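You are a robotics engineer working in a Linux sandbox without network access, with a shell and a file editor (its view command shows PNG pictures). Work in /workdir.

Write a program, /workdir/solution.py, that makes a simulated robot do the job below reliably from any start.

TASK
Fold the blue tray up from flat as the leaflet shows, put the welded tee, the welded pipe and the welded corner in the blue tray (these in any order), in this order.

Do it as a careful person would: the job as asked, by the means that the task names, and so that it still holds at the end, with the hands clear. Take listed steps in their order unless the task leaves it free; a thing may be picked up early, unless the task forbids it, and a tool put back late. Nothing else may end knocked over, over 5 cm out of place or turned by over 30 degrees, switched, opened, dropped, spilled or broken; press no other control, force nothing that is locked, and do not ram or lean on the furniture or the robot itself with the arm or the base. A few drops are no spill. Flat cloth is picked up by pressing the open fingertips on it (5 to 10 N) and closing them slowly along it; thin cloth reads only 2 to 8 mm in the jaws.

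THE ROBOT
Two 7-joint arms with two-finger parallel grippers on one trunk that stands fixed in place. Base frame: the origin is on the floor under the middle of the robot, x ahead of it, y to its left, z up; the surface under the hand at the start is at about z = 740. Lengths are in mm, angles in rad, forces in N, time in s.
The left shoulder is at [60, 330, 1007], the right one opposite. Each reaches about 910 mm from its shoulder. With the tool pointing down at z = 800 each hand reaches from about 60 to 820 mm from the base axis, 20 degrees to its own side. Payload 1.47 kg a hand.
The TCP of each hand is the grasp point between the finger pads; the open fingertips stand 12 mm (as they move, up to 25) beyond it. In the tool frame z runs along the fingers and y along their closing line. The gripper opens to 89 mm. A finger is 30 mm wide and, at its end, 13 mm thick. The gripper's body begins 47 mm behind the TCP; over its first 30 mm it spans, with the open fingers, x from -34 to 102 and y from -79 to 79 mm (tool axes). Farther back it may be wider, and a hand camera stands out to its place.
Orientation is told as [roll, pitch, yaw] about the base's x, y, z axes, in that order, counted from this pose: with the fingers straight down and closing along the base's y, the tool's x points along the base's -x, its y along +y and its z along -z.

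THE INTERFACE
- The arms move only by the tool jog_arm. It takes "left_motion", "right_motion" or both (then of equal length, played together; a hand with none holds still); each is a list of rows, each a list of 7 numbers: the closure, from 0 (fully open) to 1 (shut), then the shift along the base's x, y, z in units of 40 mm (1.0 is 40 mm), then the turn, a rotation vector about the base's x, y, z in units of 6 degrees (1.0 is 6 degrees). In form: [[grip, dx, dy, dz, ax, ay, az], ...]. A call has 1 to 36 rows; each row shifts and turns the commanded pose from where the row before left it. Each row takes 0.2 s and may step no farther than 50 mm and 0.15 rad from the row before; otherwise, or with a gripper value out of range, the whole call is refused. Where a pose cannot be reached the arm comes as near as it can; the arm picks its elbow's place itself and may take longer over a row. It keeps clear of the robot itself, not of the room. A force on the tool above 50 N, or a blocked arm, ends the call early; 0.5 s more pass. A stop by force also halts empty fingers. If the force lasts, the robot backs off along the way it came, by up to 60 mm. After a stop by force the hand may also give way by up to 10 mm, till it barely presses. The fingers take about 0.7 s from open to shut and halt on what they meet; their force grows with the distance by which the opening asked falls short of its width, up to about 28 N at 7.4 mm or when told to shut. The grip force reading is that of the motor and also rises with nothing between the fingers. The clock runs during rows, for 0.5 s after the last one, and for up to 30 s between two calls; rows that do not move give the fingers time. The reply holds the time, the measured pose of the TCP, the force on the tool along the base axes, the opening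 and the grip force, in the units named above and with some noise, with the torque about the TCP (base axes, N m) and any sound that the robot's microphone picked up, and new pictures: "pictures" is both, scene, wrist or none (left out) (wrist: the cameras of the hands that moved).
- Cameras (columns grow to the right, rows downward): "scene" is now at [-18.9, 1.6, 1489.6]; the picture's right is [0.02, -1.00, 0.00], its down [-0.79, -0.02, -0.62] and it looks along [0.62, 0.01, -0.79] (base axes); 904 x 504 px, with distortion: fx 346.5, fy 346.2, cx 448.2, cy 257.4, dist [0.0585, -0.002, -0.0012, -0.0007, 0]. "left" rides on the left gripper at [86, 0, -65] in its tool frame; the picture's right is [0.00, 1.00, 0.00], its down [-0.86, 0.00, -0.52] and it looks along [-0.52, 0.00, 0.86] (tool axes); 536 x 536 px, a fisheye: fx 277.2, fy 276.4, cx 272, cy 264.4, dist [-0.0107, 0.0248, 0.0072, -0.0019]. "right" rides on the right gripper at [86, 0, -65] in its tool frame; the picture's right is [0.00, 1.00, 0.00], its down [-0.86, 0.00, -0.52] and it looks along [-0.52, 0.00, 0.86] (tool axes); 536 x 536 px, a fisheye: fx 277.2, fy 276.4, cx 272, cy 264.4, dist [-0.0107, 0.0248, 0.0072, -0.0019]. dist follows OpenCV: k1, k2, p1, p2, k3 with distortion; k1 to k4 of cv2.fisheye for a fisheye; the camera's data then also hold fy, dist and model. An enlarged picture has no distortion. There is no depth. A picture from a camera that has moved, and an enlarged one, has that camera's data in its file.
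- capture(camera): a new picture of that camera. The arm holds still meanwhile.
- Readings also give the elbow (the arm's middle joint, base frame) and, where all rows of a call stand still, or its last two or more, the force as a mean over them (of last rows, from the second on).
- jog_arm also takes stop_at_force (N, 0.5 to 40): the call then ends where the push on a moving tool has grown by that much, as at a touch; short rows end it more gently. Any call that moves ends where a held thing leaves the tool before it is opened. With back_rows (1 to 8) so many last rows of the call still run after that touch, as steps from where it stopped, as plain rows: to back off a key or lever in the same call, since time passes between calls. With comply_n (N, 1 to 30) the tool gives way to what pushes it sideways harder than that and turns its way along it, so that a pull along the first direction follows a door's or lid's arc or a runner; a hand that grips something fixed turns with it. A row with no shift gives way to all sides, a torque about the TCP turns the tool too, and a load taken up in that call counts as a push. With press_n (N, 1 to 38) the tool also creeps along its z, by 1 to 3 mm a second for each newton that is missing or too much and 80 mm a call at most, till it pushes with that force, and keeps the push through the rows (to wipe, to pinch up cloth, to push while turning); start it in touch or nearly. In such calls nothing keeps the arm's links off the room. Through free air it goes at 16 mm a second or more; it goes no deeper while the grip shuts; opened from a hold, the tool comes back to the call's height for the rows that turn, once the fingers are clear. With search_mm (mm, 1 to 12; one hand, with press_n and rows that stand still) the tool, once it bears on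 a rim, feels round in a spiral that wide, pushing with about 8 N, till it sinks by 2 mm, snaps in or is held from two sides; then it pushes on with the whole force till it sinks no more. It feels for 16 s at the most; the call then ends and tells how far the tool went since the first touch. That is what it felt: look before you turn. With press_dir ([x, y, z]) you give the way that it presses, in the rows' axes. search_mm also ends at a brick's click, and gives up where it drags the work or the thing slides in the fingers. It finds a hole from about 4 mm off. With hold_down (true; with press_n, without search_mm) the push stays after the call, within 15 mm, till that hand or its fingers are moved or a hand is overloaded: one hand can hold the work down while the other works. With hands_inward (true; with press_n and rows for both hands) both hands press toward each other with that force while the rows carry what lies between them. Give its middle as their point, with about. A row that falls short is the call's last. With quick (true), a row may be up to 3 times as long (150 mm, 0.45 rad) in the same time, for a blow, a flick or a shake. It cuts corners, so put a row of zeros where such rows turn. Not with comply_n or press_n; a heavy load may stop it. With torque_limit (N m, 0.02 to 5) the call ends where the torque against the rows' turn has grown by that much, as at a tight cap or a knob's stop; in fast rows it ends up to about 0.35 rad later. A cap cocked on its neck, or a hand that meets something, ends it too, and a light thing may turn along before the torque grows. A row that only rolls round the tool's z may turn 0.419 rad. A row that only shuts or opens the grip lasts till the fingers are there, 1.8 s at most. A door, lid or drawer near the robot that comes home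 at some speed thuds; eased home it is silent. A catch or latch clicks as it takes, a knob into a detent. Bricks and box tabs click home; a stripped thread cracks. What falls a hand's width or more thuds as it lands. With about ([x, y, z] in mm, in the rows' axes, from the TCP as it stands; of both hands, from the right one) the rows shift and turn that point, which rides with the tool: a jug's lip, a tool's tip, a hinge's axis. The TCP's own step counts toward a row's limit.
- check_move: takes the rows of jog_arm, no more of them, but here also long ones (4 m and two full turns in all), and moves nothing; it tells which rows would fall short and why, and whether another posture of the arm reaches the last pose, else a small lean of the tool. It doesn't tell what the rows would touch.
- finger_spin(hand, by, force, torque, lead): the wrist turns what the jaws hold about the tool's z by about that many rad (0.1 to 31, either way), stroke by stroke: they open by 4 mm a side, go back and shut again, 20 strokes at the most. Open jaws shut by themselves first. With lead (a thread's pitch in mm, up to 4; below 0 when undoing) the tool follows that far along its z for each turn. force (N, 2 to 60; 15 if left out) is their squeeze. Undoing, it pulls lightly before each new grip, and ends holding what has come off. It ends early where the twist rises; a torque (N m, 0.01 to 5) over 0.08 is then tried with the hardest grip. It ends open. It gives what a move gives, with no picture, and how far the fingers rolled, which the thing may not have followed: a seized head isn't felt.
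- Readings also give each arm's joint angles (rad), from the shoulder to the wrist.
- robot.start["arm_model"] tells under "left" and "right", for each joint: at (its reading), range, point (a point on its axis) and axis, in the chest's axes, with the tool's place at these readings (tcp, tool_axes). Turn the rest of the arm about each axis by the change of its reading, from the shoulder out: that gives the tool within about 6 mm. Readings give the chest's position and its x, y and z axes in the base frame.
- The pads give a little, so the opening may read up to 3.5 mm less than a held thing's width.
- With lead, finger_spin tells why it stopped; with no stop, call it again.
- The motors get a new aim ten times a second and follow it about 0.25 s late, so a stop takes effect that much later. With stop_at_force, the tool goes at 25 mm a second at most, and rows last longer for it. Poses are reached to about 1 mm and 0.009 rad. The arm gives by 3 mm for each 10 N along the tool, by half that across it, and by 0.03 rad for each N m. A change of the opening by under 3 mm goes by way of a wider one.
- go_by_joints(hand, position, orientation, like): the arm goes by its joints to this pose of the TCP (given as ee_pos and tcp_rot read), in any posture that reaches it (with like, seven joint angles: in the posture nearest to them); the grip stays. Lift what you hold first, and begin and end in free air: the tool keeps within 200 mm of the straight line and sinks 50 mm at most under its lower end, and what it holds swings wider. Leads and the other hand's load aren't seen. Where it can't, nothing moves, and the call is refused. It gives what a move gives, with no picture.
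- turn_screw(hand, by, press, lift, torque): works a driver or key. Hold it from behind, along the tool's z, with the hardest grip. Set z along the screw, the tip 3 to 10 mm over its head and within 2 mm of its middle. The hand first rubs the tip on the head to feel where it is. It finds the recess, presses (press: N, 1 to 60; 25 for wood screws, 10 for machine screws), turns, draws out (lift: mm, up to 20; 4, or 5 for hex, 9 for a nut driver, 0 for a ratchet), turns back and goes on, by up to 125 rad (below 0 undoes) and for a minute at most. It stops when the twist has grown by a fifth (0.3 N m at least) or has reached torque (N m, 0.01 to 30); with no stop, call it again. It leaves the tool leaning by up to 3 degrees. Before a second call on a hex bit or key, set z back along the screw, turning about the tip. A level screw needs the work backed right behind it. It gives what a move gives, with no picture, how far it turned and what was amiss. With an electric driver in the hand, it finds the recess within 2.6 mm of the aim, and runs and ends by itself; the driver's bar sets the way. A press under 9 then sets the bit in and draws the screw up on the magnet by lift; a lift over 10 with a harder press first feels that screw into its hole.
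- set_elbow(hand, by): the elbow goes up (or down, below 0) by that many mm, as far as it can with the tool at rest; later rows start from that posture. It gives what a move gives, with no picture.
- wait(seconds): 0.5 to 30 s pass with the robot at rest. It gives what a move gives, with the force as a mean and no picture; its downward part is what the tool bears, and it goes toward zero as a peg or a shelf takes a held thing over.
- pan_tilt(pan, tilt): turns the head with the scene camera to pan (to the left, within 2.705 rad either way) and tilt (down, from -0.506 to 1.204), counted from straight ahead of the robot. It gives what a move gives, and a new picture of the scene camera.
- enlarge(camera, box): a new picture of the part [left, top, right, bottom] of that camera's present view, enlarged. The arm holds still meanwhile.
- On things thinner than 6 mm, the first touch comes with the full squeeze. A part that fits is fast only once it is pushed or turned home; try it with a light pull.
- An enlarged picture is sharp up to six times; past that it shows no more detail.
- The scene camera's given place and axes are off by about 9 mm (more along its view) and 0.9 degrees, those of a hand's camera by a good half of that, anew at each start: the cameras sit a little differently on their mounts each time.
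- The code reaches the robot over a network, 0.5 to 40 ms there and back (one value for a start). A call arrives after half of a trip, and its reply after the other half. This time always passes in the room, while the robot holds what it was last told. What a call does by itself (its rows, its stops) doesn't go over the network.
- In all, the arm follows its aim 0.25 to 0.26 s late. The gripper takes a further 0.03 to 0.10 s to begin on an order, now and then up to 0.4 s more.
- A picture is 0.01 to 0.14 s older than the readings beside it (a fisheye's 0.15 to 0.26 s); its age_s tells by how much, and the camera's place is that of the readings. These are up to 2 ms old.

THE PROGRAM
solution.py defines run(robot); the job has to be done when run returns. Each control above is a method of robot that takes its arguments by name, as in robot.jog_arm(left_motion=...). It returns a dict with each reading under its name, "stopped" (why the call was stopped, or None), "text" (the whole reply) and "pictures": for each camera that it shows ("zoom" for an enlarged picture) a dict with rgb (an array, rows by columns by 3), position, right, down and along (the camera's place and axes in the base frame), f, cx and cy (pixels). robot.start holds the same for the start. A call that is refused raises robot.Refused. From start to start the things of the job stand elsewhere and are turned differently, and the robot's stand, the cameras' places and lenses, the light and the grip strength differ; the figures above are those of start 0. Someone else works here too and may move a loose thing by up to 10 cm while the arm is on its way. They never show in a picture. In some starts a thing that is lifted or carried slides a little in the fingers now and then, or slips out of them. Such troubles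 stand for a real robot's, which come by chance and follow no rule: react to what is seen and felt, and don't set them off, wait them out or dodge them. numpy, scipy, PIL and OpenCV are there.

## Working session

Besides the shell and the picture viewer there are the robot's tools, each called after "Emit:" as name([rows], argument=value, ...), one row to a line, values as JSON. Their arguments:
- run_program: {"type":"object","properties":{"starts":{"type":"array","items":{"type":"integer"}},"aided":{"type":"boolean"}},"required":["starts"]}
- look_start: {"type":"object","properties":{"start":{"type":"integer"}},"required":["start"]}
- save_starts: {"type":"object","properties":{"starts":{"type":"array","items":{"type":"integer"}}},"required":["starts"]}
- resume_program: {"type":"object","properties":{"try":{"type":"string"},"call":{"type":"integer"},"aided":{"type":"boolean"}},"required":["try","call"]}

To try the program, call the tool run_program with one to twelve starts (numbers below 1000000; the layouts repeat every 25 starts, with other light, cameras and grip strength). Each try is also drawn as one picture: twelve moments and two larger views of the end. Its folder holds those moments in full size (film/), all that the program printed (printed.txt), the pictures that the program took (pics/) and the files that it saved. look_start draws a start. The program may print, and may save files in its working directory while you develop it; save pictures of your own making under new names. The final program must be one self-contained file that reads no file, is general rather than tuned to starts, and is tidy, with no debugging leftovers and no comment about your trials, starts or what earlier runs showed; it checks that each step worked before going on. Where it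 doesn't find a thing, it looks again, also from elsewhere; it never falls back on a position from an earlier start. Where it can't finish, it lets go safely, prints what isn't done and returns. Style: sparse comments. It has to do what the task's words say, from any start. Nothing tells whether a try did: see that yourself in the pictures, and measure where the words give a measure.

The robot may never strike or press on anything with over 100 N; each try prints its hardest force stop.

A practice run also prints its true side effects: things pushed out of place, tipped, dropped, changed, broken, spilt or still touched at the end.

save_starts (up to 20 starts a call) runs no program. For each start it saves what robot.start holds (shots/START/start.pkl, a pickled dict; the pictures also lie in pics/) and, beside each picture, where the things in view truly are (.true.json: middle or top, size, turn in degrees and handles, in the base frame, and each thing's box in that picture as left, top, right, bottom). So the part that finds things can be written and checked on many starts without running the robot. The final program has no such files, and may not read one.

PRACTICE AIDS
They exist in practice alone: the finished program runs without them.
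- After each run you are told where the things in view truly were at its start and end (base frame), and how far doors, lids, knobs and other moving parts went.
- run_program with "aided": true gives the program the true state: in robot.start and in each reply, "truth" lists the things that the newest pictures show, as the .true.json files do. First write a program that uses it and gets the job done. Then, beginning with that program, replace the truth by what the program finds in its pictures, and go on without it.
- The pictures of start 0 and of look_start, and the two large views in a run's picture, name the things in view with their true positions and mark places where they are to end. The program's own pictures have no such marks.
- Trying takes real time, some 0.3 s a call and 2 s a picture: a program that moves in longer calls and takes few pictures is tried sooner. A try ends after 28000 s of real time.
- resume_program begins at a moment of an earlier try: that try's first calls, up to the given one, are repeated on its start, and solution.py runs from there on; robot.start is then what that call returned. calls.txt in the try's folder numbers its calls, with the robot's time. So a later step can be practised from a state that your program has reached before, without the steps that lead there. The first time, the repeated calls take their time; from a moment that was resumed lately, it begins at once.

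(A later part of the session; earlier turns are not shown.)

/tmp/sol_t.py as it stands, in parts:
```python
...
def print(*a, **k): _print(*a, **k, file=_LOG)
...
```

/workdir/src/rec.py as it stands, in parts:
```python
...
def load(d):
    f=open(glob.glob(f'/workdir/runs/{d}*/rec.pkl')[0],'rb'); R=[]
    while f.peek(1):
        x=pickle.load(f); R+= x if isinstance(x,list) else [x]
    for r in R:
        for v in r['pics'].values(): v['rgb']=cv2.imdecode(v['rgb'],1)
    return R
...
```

```bash
cd /workdir; for s in 22 9 8 19; do echo "#### $s"; cut -c1-170 runs/091_start$s/log.txt | grep -v '>> ' | head -60; done
```

```text
#### 22
== 11 t=15 T 588 38 -49 L 783 -12 7 e:13@67 i:45@175 | true T 590 28 -50
79 t=179 s1.0 H [-9  2  0] [32 12 27] dy-0 F [-12 130  12] [-28 -13  13] e-47 r-2 T 571 13 -55 
stopped in row 1 (left hand): the arm was blocked (hand on something outside); the commanded pose is 150 t=484 s1.0 H [-9  2  1] [35 12 25] dy0 F [-15 127  11] [-31 -14  
stopped in row 1 (left hand): the arm was blocked (hand on something outside); the commanded pose is stopped in row 1 (left hand): the arm was blocked (hand on something 
stopped in row 1 (left hand): the arm was blocked (hand on something outside); the commanded pose is 245 t=952 s1.0 H [-8  3  0] [36 11 27] dy0 F [-17 129   9] [-37 -11  
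== 266 t=975 T 544 10 -57 L 829 -32 30 i:17@169 | true T 539 7 -58
put back
  > 269 right hand out of reach, approached as far as the arm can: row 22 (row 22: the arm is stretched; short by 12.0 mm and 0.035 rad)
put_back: out of reach
== 282 t=1019 T 544 10 -57 L 829 -32 30 i:17@169 | true T 539 7 -58
put back
  > 285 right hand out of reach, approached as far as the arm can: row 22 (row 22: the arm is stretched; short by 9.0 mm and 0.017 rad)
put_back: out of reach
== 298 t=1065 T 545 9 -57 outer=23 strip=-15 inner=-38 L 830 -33 30 i:4@169 | true T 539 7 -58
tug: the slots are not to be seen
== 319 t=1110 T 576 93 -67 outer=21 strip=-17 inner=-36 L 848 1 21 i:7@171 | true T 571 91 -68
put back
  > 322 right hand out of reach, approached as far as the arm can: row 24 (row 24: the arm is stretched; short by 14.0 mm and 0.0 rad)
put_back: out of reach
  > 330 right hand out of reach, approached as far as the arm can: row 2 (row 2: joint 4 at its end (1 is at the shoulder); short by 20.0 mm and 0.0 rad)
== 337 t=1152 T 576 93 -67 outer=21 strip=-16 inner=-36 L 848 1 21 i:7@171 | true T 571 91 -68
put back
  > 340 right hand out of reach, approached as far as the arm can: row 24 (row 24: the arm is stretched; short by 16.0 mm and 0.0 rad)
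put_back: out of reach
== 355 t=1197 T 576 93 -67 outer=22 strip=-18 inner=-35 L 848 1 21 i:7@171 | true T 571 91 -68
399 t=1359 s1.0 H [-7  2  0] [33 -5 27] dy1 F [ -7 147  12] [-30   4  16] e14 r0 T 568 94 -68 
441 t=1671 s1.0 H [-8  2  0] [35 -4 26] dy1 F [ -8 146  12] [-33   3  17] e9 r-1 T 563 93 -68 
479 t=1981 s1.0 H [-6  2  1] [35 -3 26] dy1 F [-10 145  12] [-33   1  16] e9 r-0 T 559 93 -68 
501 t=2140 s1.0 H [-8  2  0] [35 -3 26] dy0 F [-10 145  11] [-32   1  17] e9 r-0 T 558 93 -67 end slack 0 run 27/80 edge 88
== 522 t=2164 T 560 97 -66 outer=8 inner=-25 L 844 -3 22 i:12@177 | true T 556 95 -67
put back
  > 525 right hand out of reach, approached as far as the arm can: row 24 (row 24: the arm is stretched; short by 22.0 mm and 0.0 rad)
put_back: out of reach
== 540 t=2209 T 559 97 -66 L 843 -2 22 i:16@177 | true T 556 95 -67
put back
  > 543 right hand out of reach, approached as far as the arm can: row 24 (row 24: the arm is stretched; short by 19.0 mm and 0.0 rad)
put_back: out of reach
== 558 t=2253 T 559 97 -66 L 843 -2 22 i:16@177 | true T 556 95 -67
STOP STOP STOP STOP STOP STOP 641 t=2377 s1.0 H [  5  57 -27] [1 0 8] dy8 F [-12 142  13] [-3 -1  2] e3 r-4 T 568 117 -69 L 839 2 22 i:30@177 end slack 46 run 55/80 edge 
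== 663 t=2404 T 576 125 -69 outer=12 strip=-10 inner=-11 L 845 9 23 i:35@176 | true T 573 124 -70
put back
  > 666 right hand out of reach, approached as far as the arm can: row 24 (row 24: the arm is stretched; short by 28.0 mm and 0.0 rad)
put_back: out of reach
== 681 t=2449 T 583 132 -70 outer=13 inner=-21 L 846 9 23 i:43@176 | true T 580 130 -71
put back
  > 684 right hand out of reach, approached as far as the arm can: row 23 (row 23: the arm is stretched; short by 4.0 mm and 0.0 rad)
  > 686 right hand out of reach, approached as far as the arm can: row 2 (row 2: the arm is stretched; short by 4.0 mm and 0.0 rad)
== 700 t=2497 T 588 136 -70 L 844 8 23 i:52@177 | true T 585 134 -71
745 t=2573 s1.0 H [ 0 47 -6] [-1 -5 27] dy1 F [-12 124  14] [-2  1  5] e30 r-2 T 581 163 -72 L 834 29 24 s:2@202 i:62@181 end slack 40 run 51/80 edge 69
== 766 t=2596 T 585 160 -70 strip=-15 inner=15 L 842 31 25 s:1@208 i:60@176 | true T 581 161 -72
put back
  > 769 right hand out of reach, approached as far as the arm can: row 24 (row 24: the arm is stretched; short by 18.0 mm and 0.0 rad)
put_back: out of reach
== 782 t=2639 T 585 160 -70 strip=-14 inner=14 L 842 31 25 s:0@209 i:60@176 | true T 581 161 -72
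put back
  > 785 right hand out of reach, approached as far as the arm can: row 24 (row 24: the arm is stretched; short by 17.0 mm and 0.0 rad)
put_back: out of reach
== 798 t=2682 T 585 160 -70 strip=-13 inner=13 L 842 31 25 s:0@209 i:60@176 | true T 581 161 -72
856 t=2774 s1.0 H [-34  67  -1] [11 -8 26] dy2 F [-12 122  15] [-6  1  3] e32 r-4 T 569 180 -71 L 829 55 26 i:59@174 end slack 38 run 81/80 edge 28
== 877 t=2803 T 576 179 -69 strip=-13 inner=13 L 840 57 27 s:1@207 i:60@176 | true T 572 182 -71
#### 9
== 11 t=15 T 562 163 -44 ear=-17 L 750 97 5 e:16@94 i:38@192 | true T 564 167 -44
61 t=89 s1.0 H [-59  53   0] [ 6  3 17] dy5 F [ -2 144  15] [-8 -2  7] e-37 r-4 T 576 161 -45 end slack 9 run 80/80 edge 58
== 82 t=112 T 580 159 -44 ear=-21 L 757 93 1 e:19@93 i:36@192 | true T 583 162 -44
140 t=194 s1.0 H [-45  51  -2] [18  1 27] dy12 F [ -5 135  16] [-19  -9  14] e-25 r-4 T 574 142 -45 end slack 4 run 81/80 edge 67
== 161 t=217 T 576 141 -44 ear=-24 L 746 74 -2 e:20@92 i:33@193 | true T 579 144 -44
put back
== 180 t=265 T 575 137 -36 ear=-28 L 749 94 5 e:21@92 i:33@194 | true T 579 140 -36
234 t=351 s1.0 H [-5 13 -3] [32 16 30] dy19 F [ -7 133  17] [-25 -11  14] e-14 r-4 T 578 123 -40 end slack 1 run 32/80 edge 135
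== 255 t=375 T 575 116 -38 ear=-25 L 750 65 3 e:20@92 i:34@193 | true T 578 119 -39
put back
== 274 t=422 T 576 139 -36 ear=-28 L 750 95 4 e:20@92 i:33@194 | true T 580 142 -36
328 t=499 s1.0 H [-7 12 -3] [35 19 28] dy19 F [ -6 133  17] [-26 -12  17] e-11 r-4 T 577 126 -40 end slack 1 run 31/80 edge 133
== 349 t=523 T 575 120 -39 ear=-25 L 749 67 3 e:21@93 i:35@193 | true T 579 123 -39
put back
== 368 t=576 T 576 141 -36 ear=-27 L 750 95 4 e:20@92 i:33@194 | true T 580 143 -36
422 t=662 s1.0 H [-6 13 -3] [33 18 28] dy19 F [ -8 133  16] [-23 -11  15] e-12 r-4 T 577 126 -40 end slack 1 run 32/80 edge 133
== 443 t=686 T 575 121 -39 ear=-25 L 749 67 3 e:20@93 i:34@194 | true T 578 123 -39
put back
== 462 t=741 T 577 140 -36 ear=-28 L 750 95 4 e:20@93 i:33@194 | true T 580 143 -36
514 t=821 s1.0 H [-7 14 -2] [31 18 28] dy19 F [ -7 134  16] [-24 -11  15] e-11 r-4 T 578 126 -40 end slack 1 run 33/80 edge 133
== 535 t=844 T 576 122 -39 ear=-25 L 750 68 3 e:21@94 i:35@194 | true T 580 125 -39
put back
== 554 t=898 T 577 140 -36 ear=-27 L 751 94 4 e:20@93 i:33@194 | true T 581 143 -36
610 t=981 s1.0 H [-7 12 -3] [34 19 27] dy18 F [ -7 133  17] [-25 -12  15] e-14 r-4 T 577 124 -40 end slack 1 run 31/80 edge 134
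    reply = getattr(self.robot, control)(**args)
    return self._answer()
           ~~~~~~~~~~~~^^
Refused: it found no way there; nothing moved

#### 8
== 10 t=13 T 584 73 61 ear=-26 L 755 -21 5 e:34@109 o:19@65 s:23@52 i:70@-4 | true T 567 89 62
STOP 44 t=73 s1.0 H [-28  19 -12] [ 2 -1  7] dy-9 F [-26 -45  13] [ 1 -1  0] e-15 r-0 T 586 122 72 L 767 63 13 e:37@102 o:19@59 s:23@46 i:72@-8 end slack 43 run 40/80 edg
== 65 t=95 T 590 102 73 ear=-20 inner=-21 L 771 44 16 w:2@156 e:40@107 o:24@61 s:28@45 i:74@-7 | true T 572 114 73
put back
== 84 t=144 T 562 41 64 ear=-26 inner=-27 L 729 -38 6 w:0@152 e:38@104 o:25@56 s:29@40 i:73@-9 | true T 551 53 65
put back
== 103 t=190 T 554 43 64 ear=-29 inner=-24 L 720 -35 5 w:0@150 e:36@102 o:25@54 s:29@38 i:75@-12 | true T 549 55 64
STOP 136 t=246 s1.0 H [-24  33 -14] [ 0  2 16] dy-11 F [-39 -51  14] [ 0  0 -1] e3 r-2 T 595 93 76 L 771 53 16 e:42@96 o:24@50 s:29@33 i:78@-16 end slack 47 run 43/80 edg
== 157 t=269 T 597 82 76 ear=-23 inner=-24 L 771 40 17 w:3@146 e:41@99 o:28@50 s:32@32 i:77@-15 | true T 595 92 76
put back
== 176 t=316 T 587 38 64 ear=-31 inner=-33 L 749 -34 5 w:3@144 e:38@99 o:29@48 s:33@30 i:75@-16 | true T 587 48 65
206 t=367 s1.0 H [-48  45 -18] [ 2 -2  6] dy-2 F [-28 -22  13] [-1 -1  0] e-4 r3 T 613 79 68 L 778 17 8 w:1@142 e:45@93 o:27@45 s:32@27 i:81@-21 end slack 46 run 45/80 ed
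== 227 t=391 T 711 92 64 ear=-25 inner=6 L 876 21 4 e:36@95 o:24@47 s:28@31 i:78@-19 | true T 719 107 64
put back
== 246 t=443 T 731 92 60 ear=-26 L 888 8 1 w:2@142 e:39@95 o:27@46 s:32@28 i:80@-20 | true T 735 103 60
put back
== 265 t=498 T 732 61 60 ear=-26 L 888 -18 1 w:2@140 e:40@93 o:28@43 s:33@25 i:82@-22 | true T 736 73 61
tug: the leaflet is out of reach
== 271 t=498 T 732 59 60 ear=-26 L 888 -20 1 w:2@140 e:40@93 o:29@43 s:33@24 i:82@-23 | true T 736 70 61
put back
== 290 t=564 T 734 46 62 ear=-26 inner=12 L 887 -25 0 w:2@136 e:42@90 o:32@37 s:36@17 i:86@-26 | true T 737 57 63
put back
== 309 t=618 T 651 46 63 ear=-33 inner=-30 L 807 -22 2 w:2@136 e:38@91 o:31@38 s:35@18 i:80@-25 | true T 652 56 64
338 t=669 s1.0 H [-19  52 -27] [ 3  0 13] dy-8 F [-47 -33  15] [0 0 0] e14 r-1 T 666 77 72 L 831 33 11 w:1@136 e:46@88 o:29@38 s:34@19 i:84@-27 end slack 40 run 39/80 edg
== 359 t=692 T 732 119 62 ear=-31 inner=7 L 886 48 1 w:2@135 e:39@89 o:31@37 s:35@17 i:85@-27 | true T 734 130 62
put back
== 378 t=745 T 733 66 61 ear=-26 inner=13 L 886 -5 0 w:4@134 e:42@95 o:32@35 s:36@15 i:85@-29 | true T 735 77 61
put back
== 397 t=804 T 733 53 61 ear=-26 inner=-33 L 888 -16 1 w:2@134 e:41@87 o:30@36 s:34@17 i:74@-26 | true T 736 65 62
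tug: the leaflet is out of reach
== 403 t=804 T 733 50 62 ear=-26 L 890 -19 1 w:0@134 e:39@86 o:29@36 s:33@17 i:83@-29 | true T 737 62 62
put back
== 422 t=868 T 733 54 62 ear=-26 L 888 -13 1 w:2@131 e:41@85 o:30@33 s:35@14 i:85@-31 | true T 736 66 62
put back
== 441 t=921 T 599 27 65 ear=-31 inner=-35 L 761 -28 4 e:36@84 o:27@33 s:32@15 i:74@-30 | true T 602 37 66
STOP STOP 497 t=1010 s1.0 H [-26  38 -21] [ 1 -3  6] dy-3 F [-24 -49  15] [-2 -1  2] e22 r4 T 578 72 72 L 763 34 17 e:35@82 o:14@43 s:18@32 i:64@-8 end slack 42 run 73/80
== 518 t=1033 T 573 52 73 ear=-17 L 764 18 20 e:31@86 o:11@47 s:15@37 i:60@-2 | true T 574 63 75
put back
== 537 t=1082 T 572 21 65 ear=-18 L 757 -43 10 e:28@88 o:9@50 s:13@42 i:59@2 | true T 576 33 66
567 t=1135 s1.0 H [-42  46 -16] [ 0  1 14] dy-4 F [-16 -28  14] [0 0 1] e6 r-0 T 582 60 68 L 769 4 12 e:30@87 o:9@50 s:13@41 i:60@1 end slack 48 run 49/80 edge 65
== 588 t=1159 T 579 37 68 ear=-16 L 768 -14 14 e:28@88 o:9@50 s:13@42 i:59@2 | true T 582 50 69
613 t=1205 s1.0 H [-34  38 -22] [ 0  1 17] dy-2 F [-18 -26  11] [ 0  0 -1] e-11 r1 T 575 72 71 L 764 26 15 e:30@87 o:10@49 s:14@40 i:61@0 end slack 45 run 40/80 edge 67
== 634 t=1230 T 575 51 71 ear=-16 L 767 8 17 e:28@88 o:9@51 s:12@43 i:58@3 | true T 578 64 72
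put back
== 653 t=1281 T 579 28 63 ear=-18 L 763 -41 8 e:27@93 o:8@50 s:12@42 i:58@2 | true T 584 41 64
681 t=1334 s1.0 H [-39  46 -22] [ 1 -2  4] dy-0 F [-15 -17  14] [0 1 0] e-5 r-0 T 587 59 64 L 769 -7 8 e:29@85 o:9@48 s:13@39 i:60@-1 end slack 45 run 37/80 edge 73
== 702 t=1358 T 584 39 64 ear=-18 L 770 -25 10 e:27@88 o:8@50 s:12@42 i:58@2 | true T 589 53 65
#### 19
== 11 t=12 T 659 -18 1 L 789 -79 15 w:41@112 e:45@192 | true T 665 -17 2
49 t=80 s1.0 H [-135  -68   -1] [22 -2 37] dy15 F [-12 151  12] [-4  1  1] e6 r-4 T 669 -12 0 L 800 -79 15 w:43@118 e:48@193 end slack 30 run 27/26 edge 166
== 69 t=103 T 661 -12 0 L 791 -78 14 w:41@116 e:46@193 | true T 668 -12 0
105 t=167 s1.0 H [-137  -73   -1] [24 -4 38] dy16 F [-13 146  12] [-5  1  2] e-12 r-4 T 665 -6 -2 L 795 -78 13 w:42@121 e:47@194 end slack 31 run 27/26 edge 161
== 126 t=191 T 659 -6 -2 L 788 -78 12 w:42@119 e:46@194 | true T 666 -5 -2
166 t=260 s1.0 H [-134  -72   -1] [23 -5 36] dy16 F [-11 149  15] [-7  0  6] e19 r-4 T 663 -4 -3 L 793 -79 13 w:44@123 e:49@194 end slack 29 run 28/26 edge 162
== 186 t=284 T 655 -4 -2 L 786 -79 12 w:41@124 e:46@195 | true T 662 -3 -3
220 t=343 s1.0 H [-134  -74   -1] [23 -3 36] dy16 F [-13 147  14] [-5  1  4] e9 r-4 T 662 1 -4 L 793 -77 12 w:42@126 e:47@195 end slack 30 run 26/26 edge 162
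== 240 t=367 T 656 0 -4 L 787 -79 12 w:43@127 e:48@195 | true T 662 2 -4
stopped in row 2 (right hand): the arm was blocked (hand on something outside); the commanded pose i 281 t=436 s1.0 H [-135  -71    0] [24  0 38] dy17 F [-12 148  15] [-3
== 301 t=461 T 654 1 -5 L 786 -81 12 w:43@130 e:49@196 | true T 660 4 -5
stopped in row 1 (right hand): the arm was blocked; the commanded pose is now the measured one 345 t=534 s1.0 H [-132  -79    0] [23 -5 38] dy18 F [-12 146  14] [-7  2  4
== 365 t=560 T 652 3 -5 L 787 -82 12 w:42@134 e:49@197 | true T 657 5 -6
stopped in row 2 (right hand): the arm was blocked; the commanded pose is now the measured one 403 t=633 s1.0 H [-130  -82    0] [15 -4 41] dy19 F [-12 146  15] [-10   2 
== 423 t=655 T 653 6 -7 L 789 -84 12 w:43@139 e:51@195 | true T 656 10 -7
463 t=719 s1.0 H [-130  -90   -1] [23 -5 36] dy20 F [-12 144  14] [-7  2  5] e30 r-4 T 655 11 -8 L 791 -81 12 w:44@139 e:52@195 end slack 9 run 29/26 edge 158
== 483 t=742 T 651 8 -8 L 789 -86 12 w:43@142 e:51@196 | true T 655 12 -9
521 t=813 s1.0 H [-130  -92   -1] [24 -5 38] dy22 F [-12 145  14] [-10   1   8] e23 r-4 T 654 13 -10 L 792 -83 12 w:45@142 e:54@198 end slack 31 run 28/26 edge 158
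== 541 t=837 T 650 9 -9 L 790 -89 12 w:44@146 e:53@197 | true T 653 13 -10
stopped in row 1 (right hand): the arm was blocked; the commanded pose is now the measured one stopped in row 1 (right hand): the arm was blocked; the commanded pose is n
== 611 t=944 T 650 8 -10 L 794 -94 13 w:46@151 e:55@198 | true T 654 13 -11
647 t=1010 s1.0 H [-129  -93   -1] [24 -2 39] dy26 F [-13 146  11] [-4  1  2] e6 r-4 T 657 18 -12 L 799 -88 14 w:50@151 e:61@200 end slack 16 run 27/26 edge 160
== 667 t=1033 T 653 13 -12 L 799 -95 14 w:47@155 e:58@199 | true T 657 18 -12
703 t=1102 s1.0 H [-129  -80   -1] [23 -3 37] dy29 F [-15 148  10] [-6  2  0] e49 r-4 T 658 24 -15 ear=27 L 807 -89 16 f:0@209 w:53@156 e:66@201 o:2@209 end slack 10 run 
== 723 t=1126 T 654 19 -14 ear=26 L 806 -96 16 w:52@160 e:64@204 | true T 658 24 -15 ear=26
760 t=1190 s1.0 H [-117  -70   -1] [22 -5 38] dy31 F [-12 140  14] [-11   0   7] e8 r-4 T 654 24 -15 ear=30 L 804 -89 16 w:52@157 e:64@201 o:1@210 end slack 3 run 28/26 e
== 781 t=1216 T 650 20 -15 ear=26 L 804 -96 16 w:50@161 e:63@204 | true T 654 25 -15 ear=26
827 t=1297 s1.0 H [-123  -68   -1] [24 -5 36] dy32 F [-12 141  14] [-11   3   7] e17 r-4 T 653 26 -16 ear=28 L 805 -89 16 w:51@158 e:64@201 end slack 3 run 32/31 edge 156
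== 847 t=1320 T 648 22 -15 ear=26 L 803 -96 16 w:51@174 e:65@203 | true T 653 27 -16 ear=26
888 t=1387 s1.0 H [-116  -63   -1] [24 -4 39] dy32 F [-13 138  13] [-12   1   6] e6 r-4 T 652 28 -16 ear=28 L 805 -87 16 w:50@159 e:63@202 end slack 2 run 32/31 edge 160
== 909 t=1412 T 648 23 -16 ear=26 L 805 -96 16 w:50@175 e:64@204 | true T 652 28 -16 ear=26
952 t=1484 s1.0 H [-115  -59   -1] [23 -5 37] dy34 F [-13 137  14] [-11   0   5] e13 r-4 T 650 30 -17 ear=26 L 804 -86 16 w:50@159 e:64@201 end slack 3 run 33/31 edge 158
== 973 t=1508 T 646 25 -17 ear=25 L 804 -95 16 w:50@175 e:64@203 | true T 650 31 -17 ear=26
tug: the leaflet is out of reach
== 979 t=1508 T 646 25 -17 ear=25 L 804 -95 16 w:50@175 e:64@203 | true T 650 31 -17 ear=26
tug: the leaflet is out of reach
== 985 t=1508 T 646 25 -17 ear=25 L 804 -95 16 w:50@175 e:64@203 | true T 650 31 -17 ear=26
tug: the leaflet is out of reach
== 991 t=1508 T 646 25 -17 ear=25 L 804 -95 16 w:50@175 e:64@203 | true T 650 31 -17 ear=26
tug: the leaflet is out of reach
== 997 t=1508 T 646 25 -17 ear=25 L 804 -95 16 w:50@175 e:64@203 | true T 650 31 -17 ear=26
tug: the leaflet is out of reach
== 1003 t=1508 T 646 25 -17 ear=25 L 804 -95 16 w:50@175 e:64@203 | true T 650 31 -17 ear=26
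tug: the leaflet is out of reach
== 1009 t=1508 T 646 25 -17 ear=25 L 804 -95 16 w:50@175 e:64@203 | true T 650 31 -17 ear=26
tug: the leaflet is out of reach
== 1015 t=1508 T 646 25 -17 ear=25 L 804 -95 16 w:50@175 e:64@203 | true T 650 31 -17 ear=26
```

```bash
cd /workdir; cat dev/tops.py; ls runs/091_start22 | head -40; python3 dev/tops.py 091_start22 091_start9 091_start8 091_start19
```

```text
import sys, glob, cv2, numpy as np
rows = []
for d in sys.argv[1:]:
    ims = [cv2.resize(cv2.imread(f), None, None, .45, .45, cv2.INTER_AREA) for f in sorted(glob.glob('/workdir/runs/%s/top*.png' % d))]
    rows.append([ims[i] for i in sorted({0, len(ims) // 3, 2 * len(ims) // 3, len(ims) - 1})])
n = max(map(len, rows))
cv2.imwrite('/tmp/tops.png', np.vstack([np.hstack(r + [r[0] * 0] * (n - len(r))) for r in rows]))
calls.txt
film
film.png
log.txt
pics
printed.txt
rec.pkl
solution.py
top00.png
top01.png
top02.png
top03.png
top04.png
top05.png
top06.png
top07.png
top08.png
top09.png
top10.png
top11.png
top12.png
top13.png
top14.png
top15.png
top16.png
top17.png
top18.png
top19.png
top20.png
top21.png
top22.png
top23.png
trace.txt
```

View /tmp/tops.png

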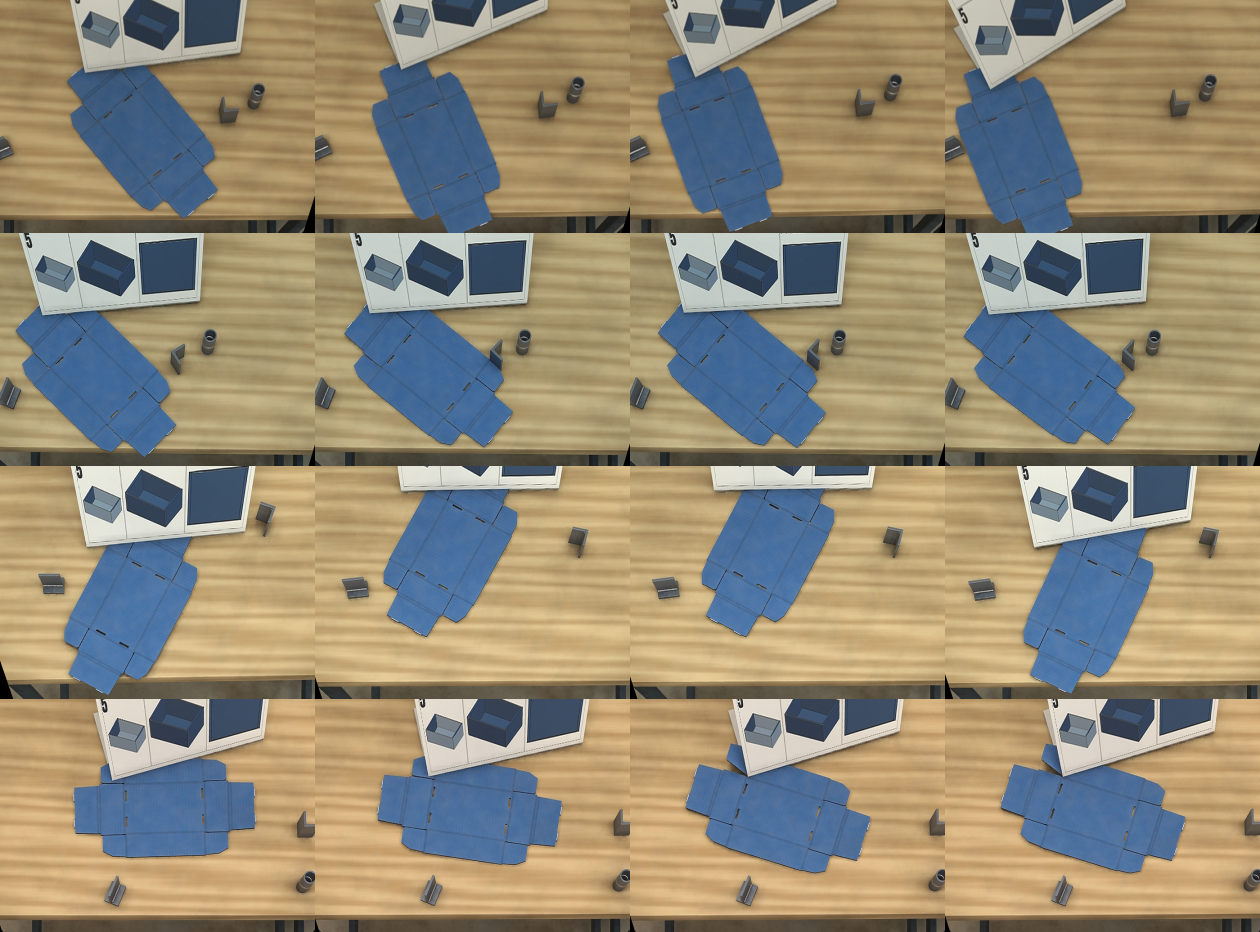

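```bash
cd /workdir/runs; ls -d 0[6-9]* | sed 's/_start/ /' | awk '{a[$1]=a[$1]" "$2} END{for(k in a) print k, a[k]}' | sort | tail -28; for r in 076 077 078 079 080 081 083 084 085; do d=$(ls -d ${r}_* 2>/dev/null | head -1); [ -n "$d" ] && { echo "=== $d"; awk '/^def MAIN/{f=1} f' $d/solution.py | head -14 | cut -c1-200; }; done
```

```text
064  30
065  30
066  27
067  27
068  27
069  27
070  27
071  27
072  27
073  27
074  27
075  0
076  0
077  0 3 4 8 9
078  0 4 8 9
079  0 4 8 9
080  0 4 8 9
081  0 4 8 9
082  12 14 15 16 17 18 19 20 21 22 23
083  0 18 19
084  17 19 21 22 4 8
085  21 3
086  0 22 4 9
087  0 22 4 9
088  0 22 8 9
089  0 22 8 9
090  18 19 22 9
091  19 22 8 9
=== 076_start0
def MAIN(robot):
    job = Job(robot); arms = job.arms
    arms.rest(*HANDS); job.eyes.turn_head(0, 0.9)
    t = rel(arms); l = Leaflet(752, -96, 0.5); topview(job, 'top0.png')
    pin = t.at(-60, -85, CARD); face = l.at(6, -135, 14)
    way = (face - pin) * (1, 1, 0); way /= norm(way)
    arms.move('right', poker('right', face - way * 25 + UP * 130, way, 25), poker('right', face - way * 25, way, 25))
    arms.settle('right')
    rot = rz(heading(way) + 90) @ DOWN
    rot = rx(-20) @ rz(wrist_yaw('left', pin, heading(way) + 90)) @ DOWN
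    press_down(arms, 'left', tip_at(pin + UP * 2, rot, 1), 36)
    rel(arms, 'pin')
    for d in range(-8, 110, 6):
        arms.move('right', poker('right', face + way * d, way, 25), *STILL * 4, step=3)
=== 077_start0
def MAIN(robot):
    job = Job(robot); arms = job.arms
    arms.rest(*HANDS); job.eyes.turn_head(0, 0.9)
    l = Table(job.eyes.wide()).leaflet; topview(job, 'top0.png'); t, _ = rel(arms)
    ov = overlaps(t, l); yj = np.vstack(list(ov.values()))[:, 1].mean(); yj = np.clip(yj, -155, 155)
    J = l.at(0, yj, 0); push = nearer_hand(J); pinh = OTHER[push]
    cands = [t.at(x, y, CARD) for x in range(-100, 101, 10) for y in range(-90, 91, 10)]
    cands = [c for c in cands if abs(l.local(c)[1] - yj) < 0.35 * -l.local(c)[0] and c[0] > 440]
    pin = max(cands, key=lambda c: min(-l.local(c)[0], 270) + 0.3 * SIDE[pinh] * l.local(c)[1] - 0.5 * abs(l.local(c)[1] - yj))
    print('leaflet', l.centre, l.yaw, 'J', J, push, 'pin', pin, list(ov))
    way = l.rot[:, 0]; rot = l.rot @ ry(-30) @ DOWN
    def face(d, z=16, f=0): return l.at(d + 8, yj, z) - rot @ vec(-15, 0, 12.4) - arms.give(push, -way * f), rot, 0
    arms.move(push, face(-25, 140), face(-25, 20)); arms.settle(push)
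    press_down(arms, pinh, tip_at(pin + UP * 2, rx(-25 * SIDE[pinh]) @ rz(90 * SIDE[pinh]) @ DOWN, 1), 42)
=== 078_start0
def MAIN(robot):
    job = Job(robot); arms = job.arms
    arms.rest(*HANDS); job.eyes.turn_head(0, 0.9)
    tray = job.eyes.search(Tray(0, 0, 0))
    view = job.eyes.wide(); table = Table(view); tray = fit_tray(climb(tray, [view], (8, 4, 2)), [view]); l = table.leaflet
    print(show(tray), l.centre, l.yaw, 'deep', under(tray, l, 50)[:, 0].max()); rel(arms)
    job.attempt(tug, arms, tray, l, table)
    arms.rest(*HANDS); rel(arms, 'end'); arms.call('wait', seconds=10); rel(arms, 'end')
    topview(job, 'top1.png')
=== 079_start0
def MAIN(robot):
    job = Job(robot); arms = job.arms
    arms.rest(*HANDS); job.eyes.turn_head(0, 0.9)
    table = Table(job.eyes.wide()); l = table.leaflet; t, lt = rel(arms); l = lt or l
    ov = overlaps(t, l); yj = np.vstack(list(ov.values()))[:, 1].mean()
    def merit(s):
        x, y, _ = l.local(t.at(*s)); return min(-x, 230) - 0.4 * abs(y - yj) - 2 * max(0, abs(y) - 150)
    slot = max(SLOTS, key=merit); S = t.at(*slot); back, side = l.rot[:, 0], l.rot[:, 1]
    yf = np.clip(l.local(S)[1] + np.clip(yj - l.local(S)[1], -35, 35), -155, 155); J = l.at(0, yf, 0)
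    fh = nearer_hand(J); hh = OTHER[fh]
    print('slot', slot, l.local(S), 'yj', yj, 'yf', yf, 'fence', fh, 'margin', table.margin(S))
    fence, hook = Fence(arms, fh, l), Hook(arms, hh, -back)
    arms.move(fh, (vec(560, 300 * SIDE[fh], 950), rz(100 * SIDE[fh]) @ DOWN, 0), fence.pose(l.at(-30, yf, 170)), fence.pose(l.at(-30, yf, 26)))
    arms.settle(fh)
=== 080_start0
def MAIN(robot):
    job = Job(robot); arms = job.arms
    arms.rest(*HANDS); job.eyes.turn_head(0, 0.9)
    table = Table(job.eyes.wide()); l = table.leaflet; t, lt = rel(arms); l = lt or l
    ov = overlaps(t, l); yj = np.vstack(list(ov.values()))[:, 1].mean()
    slot = min([(0, 101.5 * e, 0) for e in SIGNS], key=lambda s: l.local(t.at(*s))[0]); S = t.at(*slot); back, side = l.rot[:, 0], l.rot[:, 1]
    out = t.rot[:, 1] * np.sign(slot[1])
    yf = np.clip(l.local(S)[1] + np.clip(yj - l.local(S)[1], -80, 80), -155, 155); J = l.at(0, yf, 0)
    hh = nearer_hand(out); fh = OTHER[hh]
    print('slot', slot, l.local(S), 'yj', yj, 'yf', yf, 'fence', fh, 'margin', table.margin(S))
    fence, hook = Fence(arms, fh, l), Hook(arms, hh, S, out)
    arms.move(fh, (vec(560, 300 * SIDE[fh], 950), rz(100 * SIDE[fh]) @ DOWN, 0), fence.pose(l.at(-30, yf, 170)), fence.pose(l.at(-30, yf, 26)))
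    arms.settle(fh)
    arms.move(hh, hook.pose(S + UP * 110 + out * 120), hook.pose(S + UP * 15)); arms.settle(hh)
=== 081_start0
def MAIN(robot):
    job = Job(robot); arms = job.arms; home = None; tray = None
    arms.rest(*HANDS); job.eyes.turn_head(0, 0.9)
    for k in range(2):
        arms.rest(*HANDS)
        tray = job.eyes.search(Tray(0, 0, 0))
        view = job.eyes.wide(); table = Table(view); tray = fit_tray(climb(tray, [view], (8, 4, 2)), [view]); l = table.leaflet; home = home or l
        print(show(tray)[:20], l.centre, l.yaw, 'deep', under(tray, l, 150)[:, 0].max()); rel(arms)
        if not len(under(tray, l)): break
        job.attempt(tug, arms, job.eyes, tray, table, home)
    arms.rest(*HANDS); rel(arms, 'end')
    topview(job, 'top1.png')
=== 083_start0
def MAIN(robot):
    job = Job(robot); arms = job.arms
    arms.rest(*HANDS); job.eyes.turn_head(0, 0.9)
    t, l = rel(arms)
    for k, v in TRUTH.items():
        if 'foot_top_z' in v and not k.startswith(('welded', 'long')): print('    ', k, v['centre'], v['foot_top_z'], v['tilt'])
    ov = overlaps(t, l); print({n: np.round(p).astype(int).tolist() for n, p in ov.items()})
    t0 = _time.time(); arms.call('wait', seconds=30); arms.call('wait', seconds=30); print('real', _time.time() - t0)
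    t, l = rel(arms)
    best = None
    for n, s in zip(t.panels(), t.solids()):
        if n not in ov or n[0] == 'strip': continue
        p = clip(clip(l.local(s)[:, :2], 0, -1, -26), 0, 1, -27)
        if len(p) and np.ptp(p[:, 1]) > 20 and (best is None or np.ptp(p[:, 1]) < best[0]): best = np.ptp(p[:, 1]), n, l.at(-26, (p[:, 1].min() + p[:, 1].max()) / 2, 0)
=== 084_start17
def MAIN(robot):
    job = Job(robot); arms = job.arms
    _pk.dump(dict(TRUTH), open('t0.pkl', 'wb'))
    arms.rest(*HANDS); job.eyes.turn_head(0, 0.55)
    t, l = rel(arms); job.eyes.turn_head(0, 0.9); rel(arms)
    _pk.dump(dict(TRUTH), open('t1.pkl', 'wb'))
    for k in range(3): arms.call('wait', seconds=30); job.eyes.turn_head(0, 0.55 + k * .01); rel(arms)
    _pk.dump(dict(TRUTH), open('t2.pkl', 'wb'))
=== 085_start21
def MAIN(robot):
    job = Job(robot); arms = job.arms
    arms.rest(*HANDS); job.eyes.turn_head(0, 0.9)
    t, l = rel(arms)
    l = l or Leaflet(698, -149, -4)
    c = l.at(0, 210, 0)
    arms.move('left', (vec(520, c[1] + 130, 950), rz(105) @ DOWN, 1), (None, rz(210) @ DOWN, None))
    R = rz(-55) @ ry(-65) @ rz(-90) @ DOWN
    arms.move('left', (c + (-40, 170, 160), R, None), (c + (10, 140, 92), R, None), *STILL * 2)
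    ims = [job.eyes.around('left', [l.at(0, 210, 0), l.at(193, 210, 0), l.at(135, 210, 265)], 30).picture['rgb'],
           job.eyes.around('left', [l.at(0, 210, 0), l.at(50, 210, 10)], 25).picture['rgb']]
    cv2.imwrite('side.png', np.hstack([cv2.resize(i, (i.shape[1] * 500 // i.shape[0], 500)) for i in ims])[..., ::-1])
    for k, v in TRUTH.items():
        if 'foot_top_z' in v and not k.startswith(('welded', 'long')): print('    ', k, v['centre'], v['foot_top_z'], v['tilt'])
```

```bash
cd /workdir; python3 - <<E
import json,glob
for s in (22,9,8,19,17,3,21,0,4,18):
    fs=glob.glob(f'shots/{s}/pics/*scene*.true.json')+glob.glob(f'shots/{s}/*scene*.true.json')
    if not fs: print(s,'none'); continue
    T=json.load(open(fs[0])); T=T if isinstance(T,list) else T.get('things',T)
    for t in T:
        if 'leaflet' in t['name']: print(s,{k:v for k,v in t.items() if k!='box'})
E
diff dev/d_free_090.py src/d_free.py | head -120
```

```text
22 none
19 none
17 none
3 {'name': 'leaflet', 'centre': [792.0, -156.0, 873.0], 'size': [420.0, 193.0, 265.0], 'yaw': -94.0, 'tilt': 0, 'foot_top_z': [740.0, 1005.0]}
21 none
18 none
31c31
<         self.arms, self.hand, self.grip, self.yaw = arms, hand, closure(width), heading(-out)
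---
>         self.arms, self.hand, self.grip, self.yaw, self.roll = arms, hand, closure(width), heading(-out), 0
36c36
<         rot = rz(self.yaw) @ self.tilt
---
>         rot = rz(self.yaw) @ rx(self.roll) @ self.tilt
46,49c46,49
<     def twist(self):
<         """The torque about the upright through the edge's middle, in N mm."""
<         lever = self.where() - self.arms.pose(self.hand)[0]
<         return 1000 * self.arms.state[self.hand + '_torque'][2] - np.cross(lever, self.force())[2]
---
>     def torque(self):
>         """About the edge's middle, in N m and in level axes that turn with the hand."""
>         lever = (self.where() - self.arms.pose(self.hand)[0]) / 1000
>         return (self.arms.state[self.hand + '_torque'] - np.cross(lever, self.force())) @ rz(self.yaw)
69c69,70
<         self.pinch = under(tray, self.leaflet)[:, 1].mean()
---
>         depths, places, _ = under(tray, self.leaflet).T
>         self.pinch = np.average(places, weights=(depths + 10) ** 2)
79,80c80,81
<         return sorted((spot for spot in spots if self.room(spot) > 25),
<                       key=lambda spot: 1.5 * abs(self.leaflet.local(spot)[1] - self.pinch) - self.room(spot))
---
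>         return sorted((spot for spot in spots if self.room(spot) > 15),
>                       key=lambda spot: 3 * abs(self.leaflet.local(spot)[1] - self.pinch) - self.room(spot))
89c90
<         return self.leaflet.at(-gap, np.clip(self.pinch, -140, 140), height)
---
>         return self.leaflet.at(-gap, np.clip(self.pinch, -148, 148), height)
97c98
<                 self.hook = Edge(arms, hand, out, 22 if self.slotted else 30, 56)
---
>                 self.hook = Edge(arms, hand, out, 22 if self.slotted else 30, 58)
131c132
<         back = self.leaflet.rot[:, 0] * np.clip(self.leaflet.local(self.home.at(0, self.pinch, 0))[0], 0, 30)
---
>         back = self.leaflet.rot[:, 0] * np.clip(self.leaflet.local(self.home.at(0, self.pinch, 0))[0], -15, 30)
152,153c153,155
<         began, strength, room = arms.state['clock'], 0.5, 110 if self.slotted else self.room(self.spot)
<         while (arms.state['clock'] < began + ROUND and norm(hook.where() - taut) < 40
---
>         began, first_yaw, strength = arms.state['clock'], hook.yaw, 0.5
>         room = 80 if self.slotted else self.room(self.spot) + 6
>         while (arms.state['clock'] < began + ROUND and norm(hook.where() - taut) < 40 and abs(hook.yaw - first_yaw) < 16
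158,159c160,161
<             pull_to = pull + np.clip(strength * (PULL if self.slotted else 25) - pull, -12, 12)
<             press_to = 7 + 0.4 * pull_to if self.slotted else min(35, 22 + pull_to)
---
>             pull_to = pull + np.clip(strength * (PULL if self.slotted else 29) - pull, -12, 8)
>             press_to = 11 + 0.4 * pull_to if self.slotted else min(34, 22 + pull_to)
165c167,168
<             hook.yaw += np.clip(hook.twist() / 500, -2, 2)
---
>             roll, _, twist = np.clip(1.7 * hook.torque(), -1.5, 1.5)
>             hook.yaw, hook.roll = hook.yaw + twist * self.slotted, np.clip(hook.roll + roll, -4, 4)
178c181,182
<         arms.move(hook.hand, self.aside(hook.where()))
---
>         hook.yaw = self.leaflet.yaw + np.clip(hook.yaw - self.leaflet.yaw, -45, 45)
>         arms.move(hook.hand, self.aside(hook.where() + (20, 0, 0)))
186a191,214
> 
> 
> def misplaced(leaflet, home):
>     middles = [thing.at(Leaflet.DEPTH / 2, 0, 0) for thing in (leaflet, home)]
>     return norm(middles[0] - middles[1]) > 30 or abs(leaflet.yaw - home.yaw) > 12
> 
> 
> def put_back(arms, leaflet, home):
>     """Slides the leaflet, held lightly between its board's side edges."""
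>     edges = {hand: Edge(arms, hand, -leaflet.rot[:, 0], 45, 0, False) for hand in HANDS}
> 
>     def poses(hand, easel, *spots):
>         edges[hand].yaw = easel.yaw
>         return [edges[hand].pose(easel.at(x, (Leaflet.HALF + 13 + gap) * SIDE[hand], z)) for x, gap, z in spots]
> 
>     for hand, side in SIDE.items():
>         arms.move(hand, (vec(540, 330 * side, 960), rz(100 * side) @ DOWN, 1), *poses(hand, leaflet, (-30, 30, 120), (20, 30, 50)))
>     arms.settle(*HANDS)
>     arms.both({hand: poses(hand, leaflet, (20, 25, 14), (20, -6, 14)) for hand in HANDS}, step=6)
>     count = int(norm((home.pose() - leaflet.pose()) * (1, 1, 4)) / 6) + 2
>     easels = [leaflet.moved(*pose) for pose in np.linspace(leaflet.pose(), home.pose(), count)]
>     arms.both({hand: [poses(hand, easel, (20, -6, 14))[0] for easel in easels] + STILL * 2 for hand in HANDS})
>     arms.both({hand: poses(hand, home, (20, 15, 16)) for hand in HANDS}, step=4)
>     arms.both({hand: poses(hand, home, (20, 25, 60), (-50, 30, 130)) for hand in HANDS})
```

```bash
cd /workdir/runs; awk '/^def MAIN/{f=1} f' 083_start0/solution.py | tail -n +14 | cut -c1-220; cut -c1-200 083_start0/log.txt | head -40; ls 085_start21 085_start3
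```

```text
        if len(p) and np.ptp(p[:, 1]) > 20 and (best is None or np.ptp(p[:, 1]) < best[0]): best = np.ptp(p[:, 1]), n, l.at(-26, (p[:, 1].min() + p[:, 1].max()) / 2, 0)
    print(best)
    spot = best[2]; hand = nearer_hand(spot)
    e = Edge(arms, hand, -l.rot[:, 0], 25, 0); e.corner = vec(-15, 0, 24.5)
    e.rot = l.rot @ ry(-25) @ DOWN
    e.corner = max((vec(s * 15, 0, 24.5) for s in SIGNS), key=lambda c: -(e.rot @ c)[2])
    for name, p in (('panel', spot), ('floor', t.at(0, 0, 0))):
        arms.move(hand, e.pose(p + UP * 120), e.pose(p + UP * 15)); arms.settle(hand)
        for f in (3, 10, 20, 30, 40, 30, 10, 3):
            arms.move(hand, e.pose(p + UP * 3.5 - arms.give(hand, UP * f)), *STILL * 4, step=3)
            print(name, np.round(e.where() - p, 2).tolist(), arms.force(hand))
        arms.move(hand, e.pose(p + UP * 120))
    arms.rest(hand); rel(arms)
7  t=13 l [439.7 460.3 260.1] [0 1 0] r [ 439.9 -460.   259.9] [-1  0  0] | T 618 -36 -16
     blue tray [618.0, -36.0, 743.0] [740.0, 745.0] 0
         ~~~~~~~~~~~~~~^^^^^^^
  File "solution.py", line 1675, in MAIN
    ov = overlaps(t, l); print({n: np.round(p).astype(int).tolist() for n, p in ov.items()})
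  File "solution.py", line 1655, in overlaps
    p = l.local(s)[:, :2]
        ^^^^^^^
AttributeError: 'NoneType' object has no attribute 'local'

085_start21:
calls.txt
film
film.png
log.txt
pics
printed.txt
rec.pkl
side.png
solution.py
trace.txt

085_start3:
calls.txt
film
film.png
log.txt
pics
printed.txt
rec.pkl
side.png
solution.py
trace.txt
```

View /workdir/runs/085_start21/side.png

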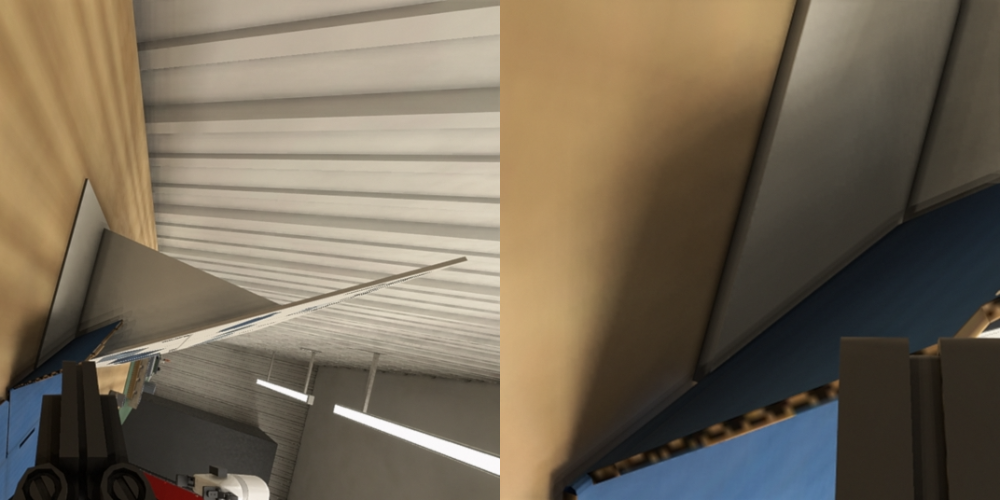

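View /workdir/runs/085_start3/side.png

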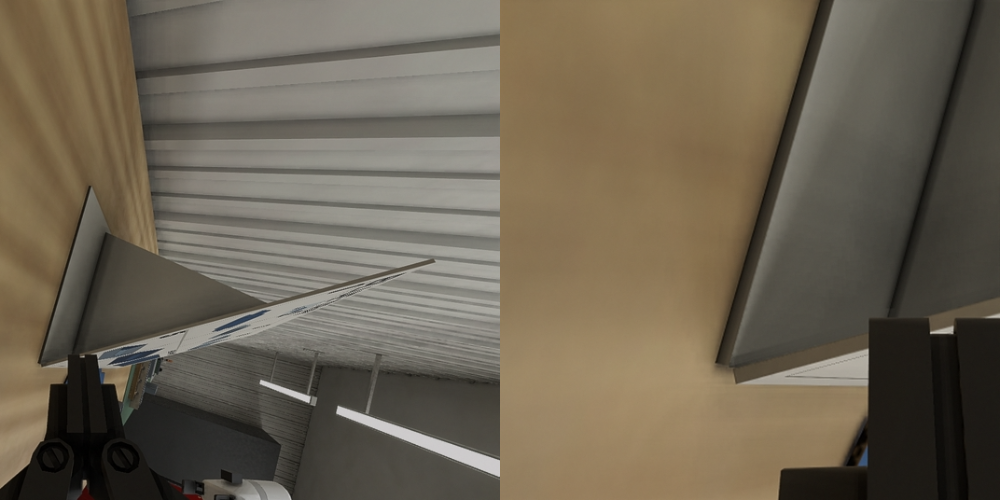

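```bash
cd /workdir/runs; cut -c1-200 085_start21/log.txt | head -24;  cut -c1-200 083_start18/log.txt | head -40 | tail -28; awk '/^def MAIN/{f=1} f' 075_start0/solution.py | cut -c1-200 | head -20; cat ../src/c_eyes.py | head -45
```

```text
6  t=10 l [440.  459.8 260.2] [0 0 0] r [ 440.1 -460.2  260. ] [0 0 0] | T 600 113 -70 L 743 -13 -2 | e11:49 o1:38 s1:43 i1:97
     blue tray [600.0, 113.0, 743.0] [740.0, 746.0] 1
     leaflet [837.0, -17.0, 873.0] [740.0, 1005.0] 0
[ 49.7 237.7 118. ]
6  t=8 l [440.1 460.  260.1] [ 1  0 -1] r [ 439.7 -460.1  260. ] [-1  0  1] | T 551 49 -59 L 726 -123 8 | e11:47 o1:35 s1:40 i1:46
     blue tray [551.0, 49.0, 742.0] [740.0, 744.0] 1
     leaflet [820.0, -110.0, 873.0] [740.0, 1005.0] 0
{('ear', 1, 1): [[0, 121], [30, 136], [47, 158], [32, 192], [27, 194], [0, 182]], ('outer', 1): [[0, 186], [35, 200], [31, 210], [0, 210]], ('strip', 1): [[28, 210], [31, 203], [40, 207], [39, 210]], 
real 19.464094638824463
9  t=70 l [440.1 460.  260.1] [0 0 0] r [ 439.7 -460.1  260. ] [ 0 -1  0] | T 551 49 -59 L 726 -123 8 | e11:47 o1:35 s1:40 i1:46
(np.float64(146.01023642027195), ('outer', 1), array([666.7, 118.6, 740. ]))
panel [-1.19, 1.1, 3.96] [-1.1  0.2  3.4]
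panel [-1.28, 1.0, 3.64] [ 1.4 -0.7 10.1]
panel [-1.04, 1.09, 3.81] [ 3.5 -2.2 18.9]
panel [-1.13, 1.16, 3.68] [ 4.6 -2.1 27.2]
panel [-1.41, 1.14, 3.36] [ 8.4 -2.4 37.4]
panel [-1.53, 1.16, 3.48] [ 4.8 -1.9 28.9]
panel [-1.34, 1.07, 3.74] [-1.   2.  11.8]
panel [-1.22, 1.0, 4.06] [-1.3 -0.3  2.9]
floor [-2.16, 0.73, 3.67] [-0.5 -0.2 -0.1]
floor [-2.5, 1.23, 3.36] [ 1.8 -0.6  4.9]
floor [-2.56, 1.29, 3.02] [ 3.7 -2.1 14.9]
floor [-2.72, 1.09, 2.6] [ 4.5 -1.4 27. ]
floor [-2.82, 1.16, 2.59] [ 8.5 -5.2 33.9]
floor [-2.98, 1.3, 2.7] [ 6.9 -4.6 22.8]
floor [-3.11, 1.37, 3.06] [ 0.8 -0.6  7.8]
floor [-3.06, 0.63, 3.47] [0.2 0.1 0.7]
35  t=118 l [440.1 460.3 260.3] [ 0  1 -1] r [ 440.2 -460.1  260.2] [0 0 0] | T 550 50 -60 L 725 -123 8 | e11:47 o1:35 s1:40 i1:52
def MAIN(robot):
    job = Job(robot); arms = job.arms
    arms.rest(*HANDS); job.eyes.turn_head(0, 0.9)
    t, l = rel(arms)
    pin = t.at(-60, -85, CARD); face = l.at(6, -135, 14)
    way = (face - pin) * (1, 1, 0); way /= norm(way)
    arms.move('right', poker('right', face - way * 25 + UP * 130, way, 25), poker('right', face - way * 25, way, 25))
    arms.settle('right')
    rot = rz(heading(way) + 90) @ DOWN
    rot = rx(-20) @ rz(wrist_yaw('left', pin, heading(way) + 90)) @ DOWN
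    press_down(arms, 'left', tip_at(pin + UP * 2, rot, 1), 36)
    rel(arms, 'pin')
    for d in range(-8, 110, 6):
        arms.move('right', poker('right', face + way * d, way, 25), *STILL * 4, step=3)
        rel(arms, d)
        if norm(arms.force('right')) > 40: break
    arms.call('wait', seconds=20); rel(arms, 'wait')
    arms.move('right', poker('right', face - way * 25, way, 25), poker('right', face - way * 25 + UP * 130, way, 25))
    lift_off(arms, 'left'); arms.rest(*HANDS); rel(arms, 'end')
    shot('end', [vec(650, -30, 740)], 250)


class Eyes:
    """Takes the pictures and keeps what is known of the cameras' errors."""

    def __init__(self, arms):
        self.arms = arms
        self.errors = {camera: np.zeros(6) for camera in CAMERAS}
        self.lenses = dict(arms.state['pictures'])
        self.mounts = {}
        for hand in HANDS:
            (place, rot), lens = arms.pose(hand), self.lenses[hand]
            self.mounts[hand] = (lens['position'] - place) @ rot, camera_axes(lens) @ rot

    def turn_head(self, pan, tilt):
        self.lenses.update(self.arms.call('pan_tilt', pan=pan, tilt=tilt)['pictures'])

    def zoom(self, camera, points, grain=2.0):
        """An enlarged view of the part of a camera's picture that holds these points."""
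        lens = self.lenses[camera]
        place, axes = lens['position'], camera_axes(lens)
        if camera in HANDS:
            (origin, rot), (offset, axes) = self.arms.pose(camera), self.mounts[camera]
            place, axes = origin + rot @ offset, axes @ rot.T
        local = (points - place) @ axes.T
        off_axis = norm(local[:, :2]) + 1e-6
        angle = np.minimum(np.arctan2(off_axis, local[:, 2]), 1.4)
        radius = lens['f'] * (angle if camera in HANDS else np.tan(angle))
        pixels = local[:, :2] * (radius / off_axis)[:, None] + (lens['cx'], lens['cy'])
        size = vec(*lens['rgb'].shape[1::-1])
        box = *np.clip(pixels.min(axis=0), 0, size - 40), *np.clip(pixels.max(axis=0), 40, size)
        picture = self.arms.call('enlarge', camera=camera, box=[int(v) for v in box])['pictures']['zoom']
        return View(camera, picture, self.errors[camera], points.mean(axis=0), grain)

    def around(self, camera, points, margin, grain=2.0):
        shifts = margin * np.vstack([np.eye(3), -np.eye(3)])
        return self.zoom(camera, np.vstack([np.vstack(points) + shift for shift in shifts]), grain)

    def wide(self, camera='scene'):
        return self.zoom(camera, np.array([(x, y, TABLE) for x in (310, 950) for y in (-620, 620)]))

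    def search(self, tray):
        """Looks for the tray all over the table."""
        views = [self.wide()]
        tries = (tray.moved(x, y, yaw) for x in range(400, 800, 40) for y in range(-360, 361, 40) for yaw in range(-90, 90, 15))
```

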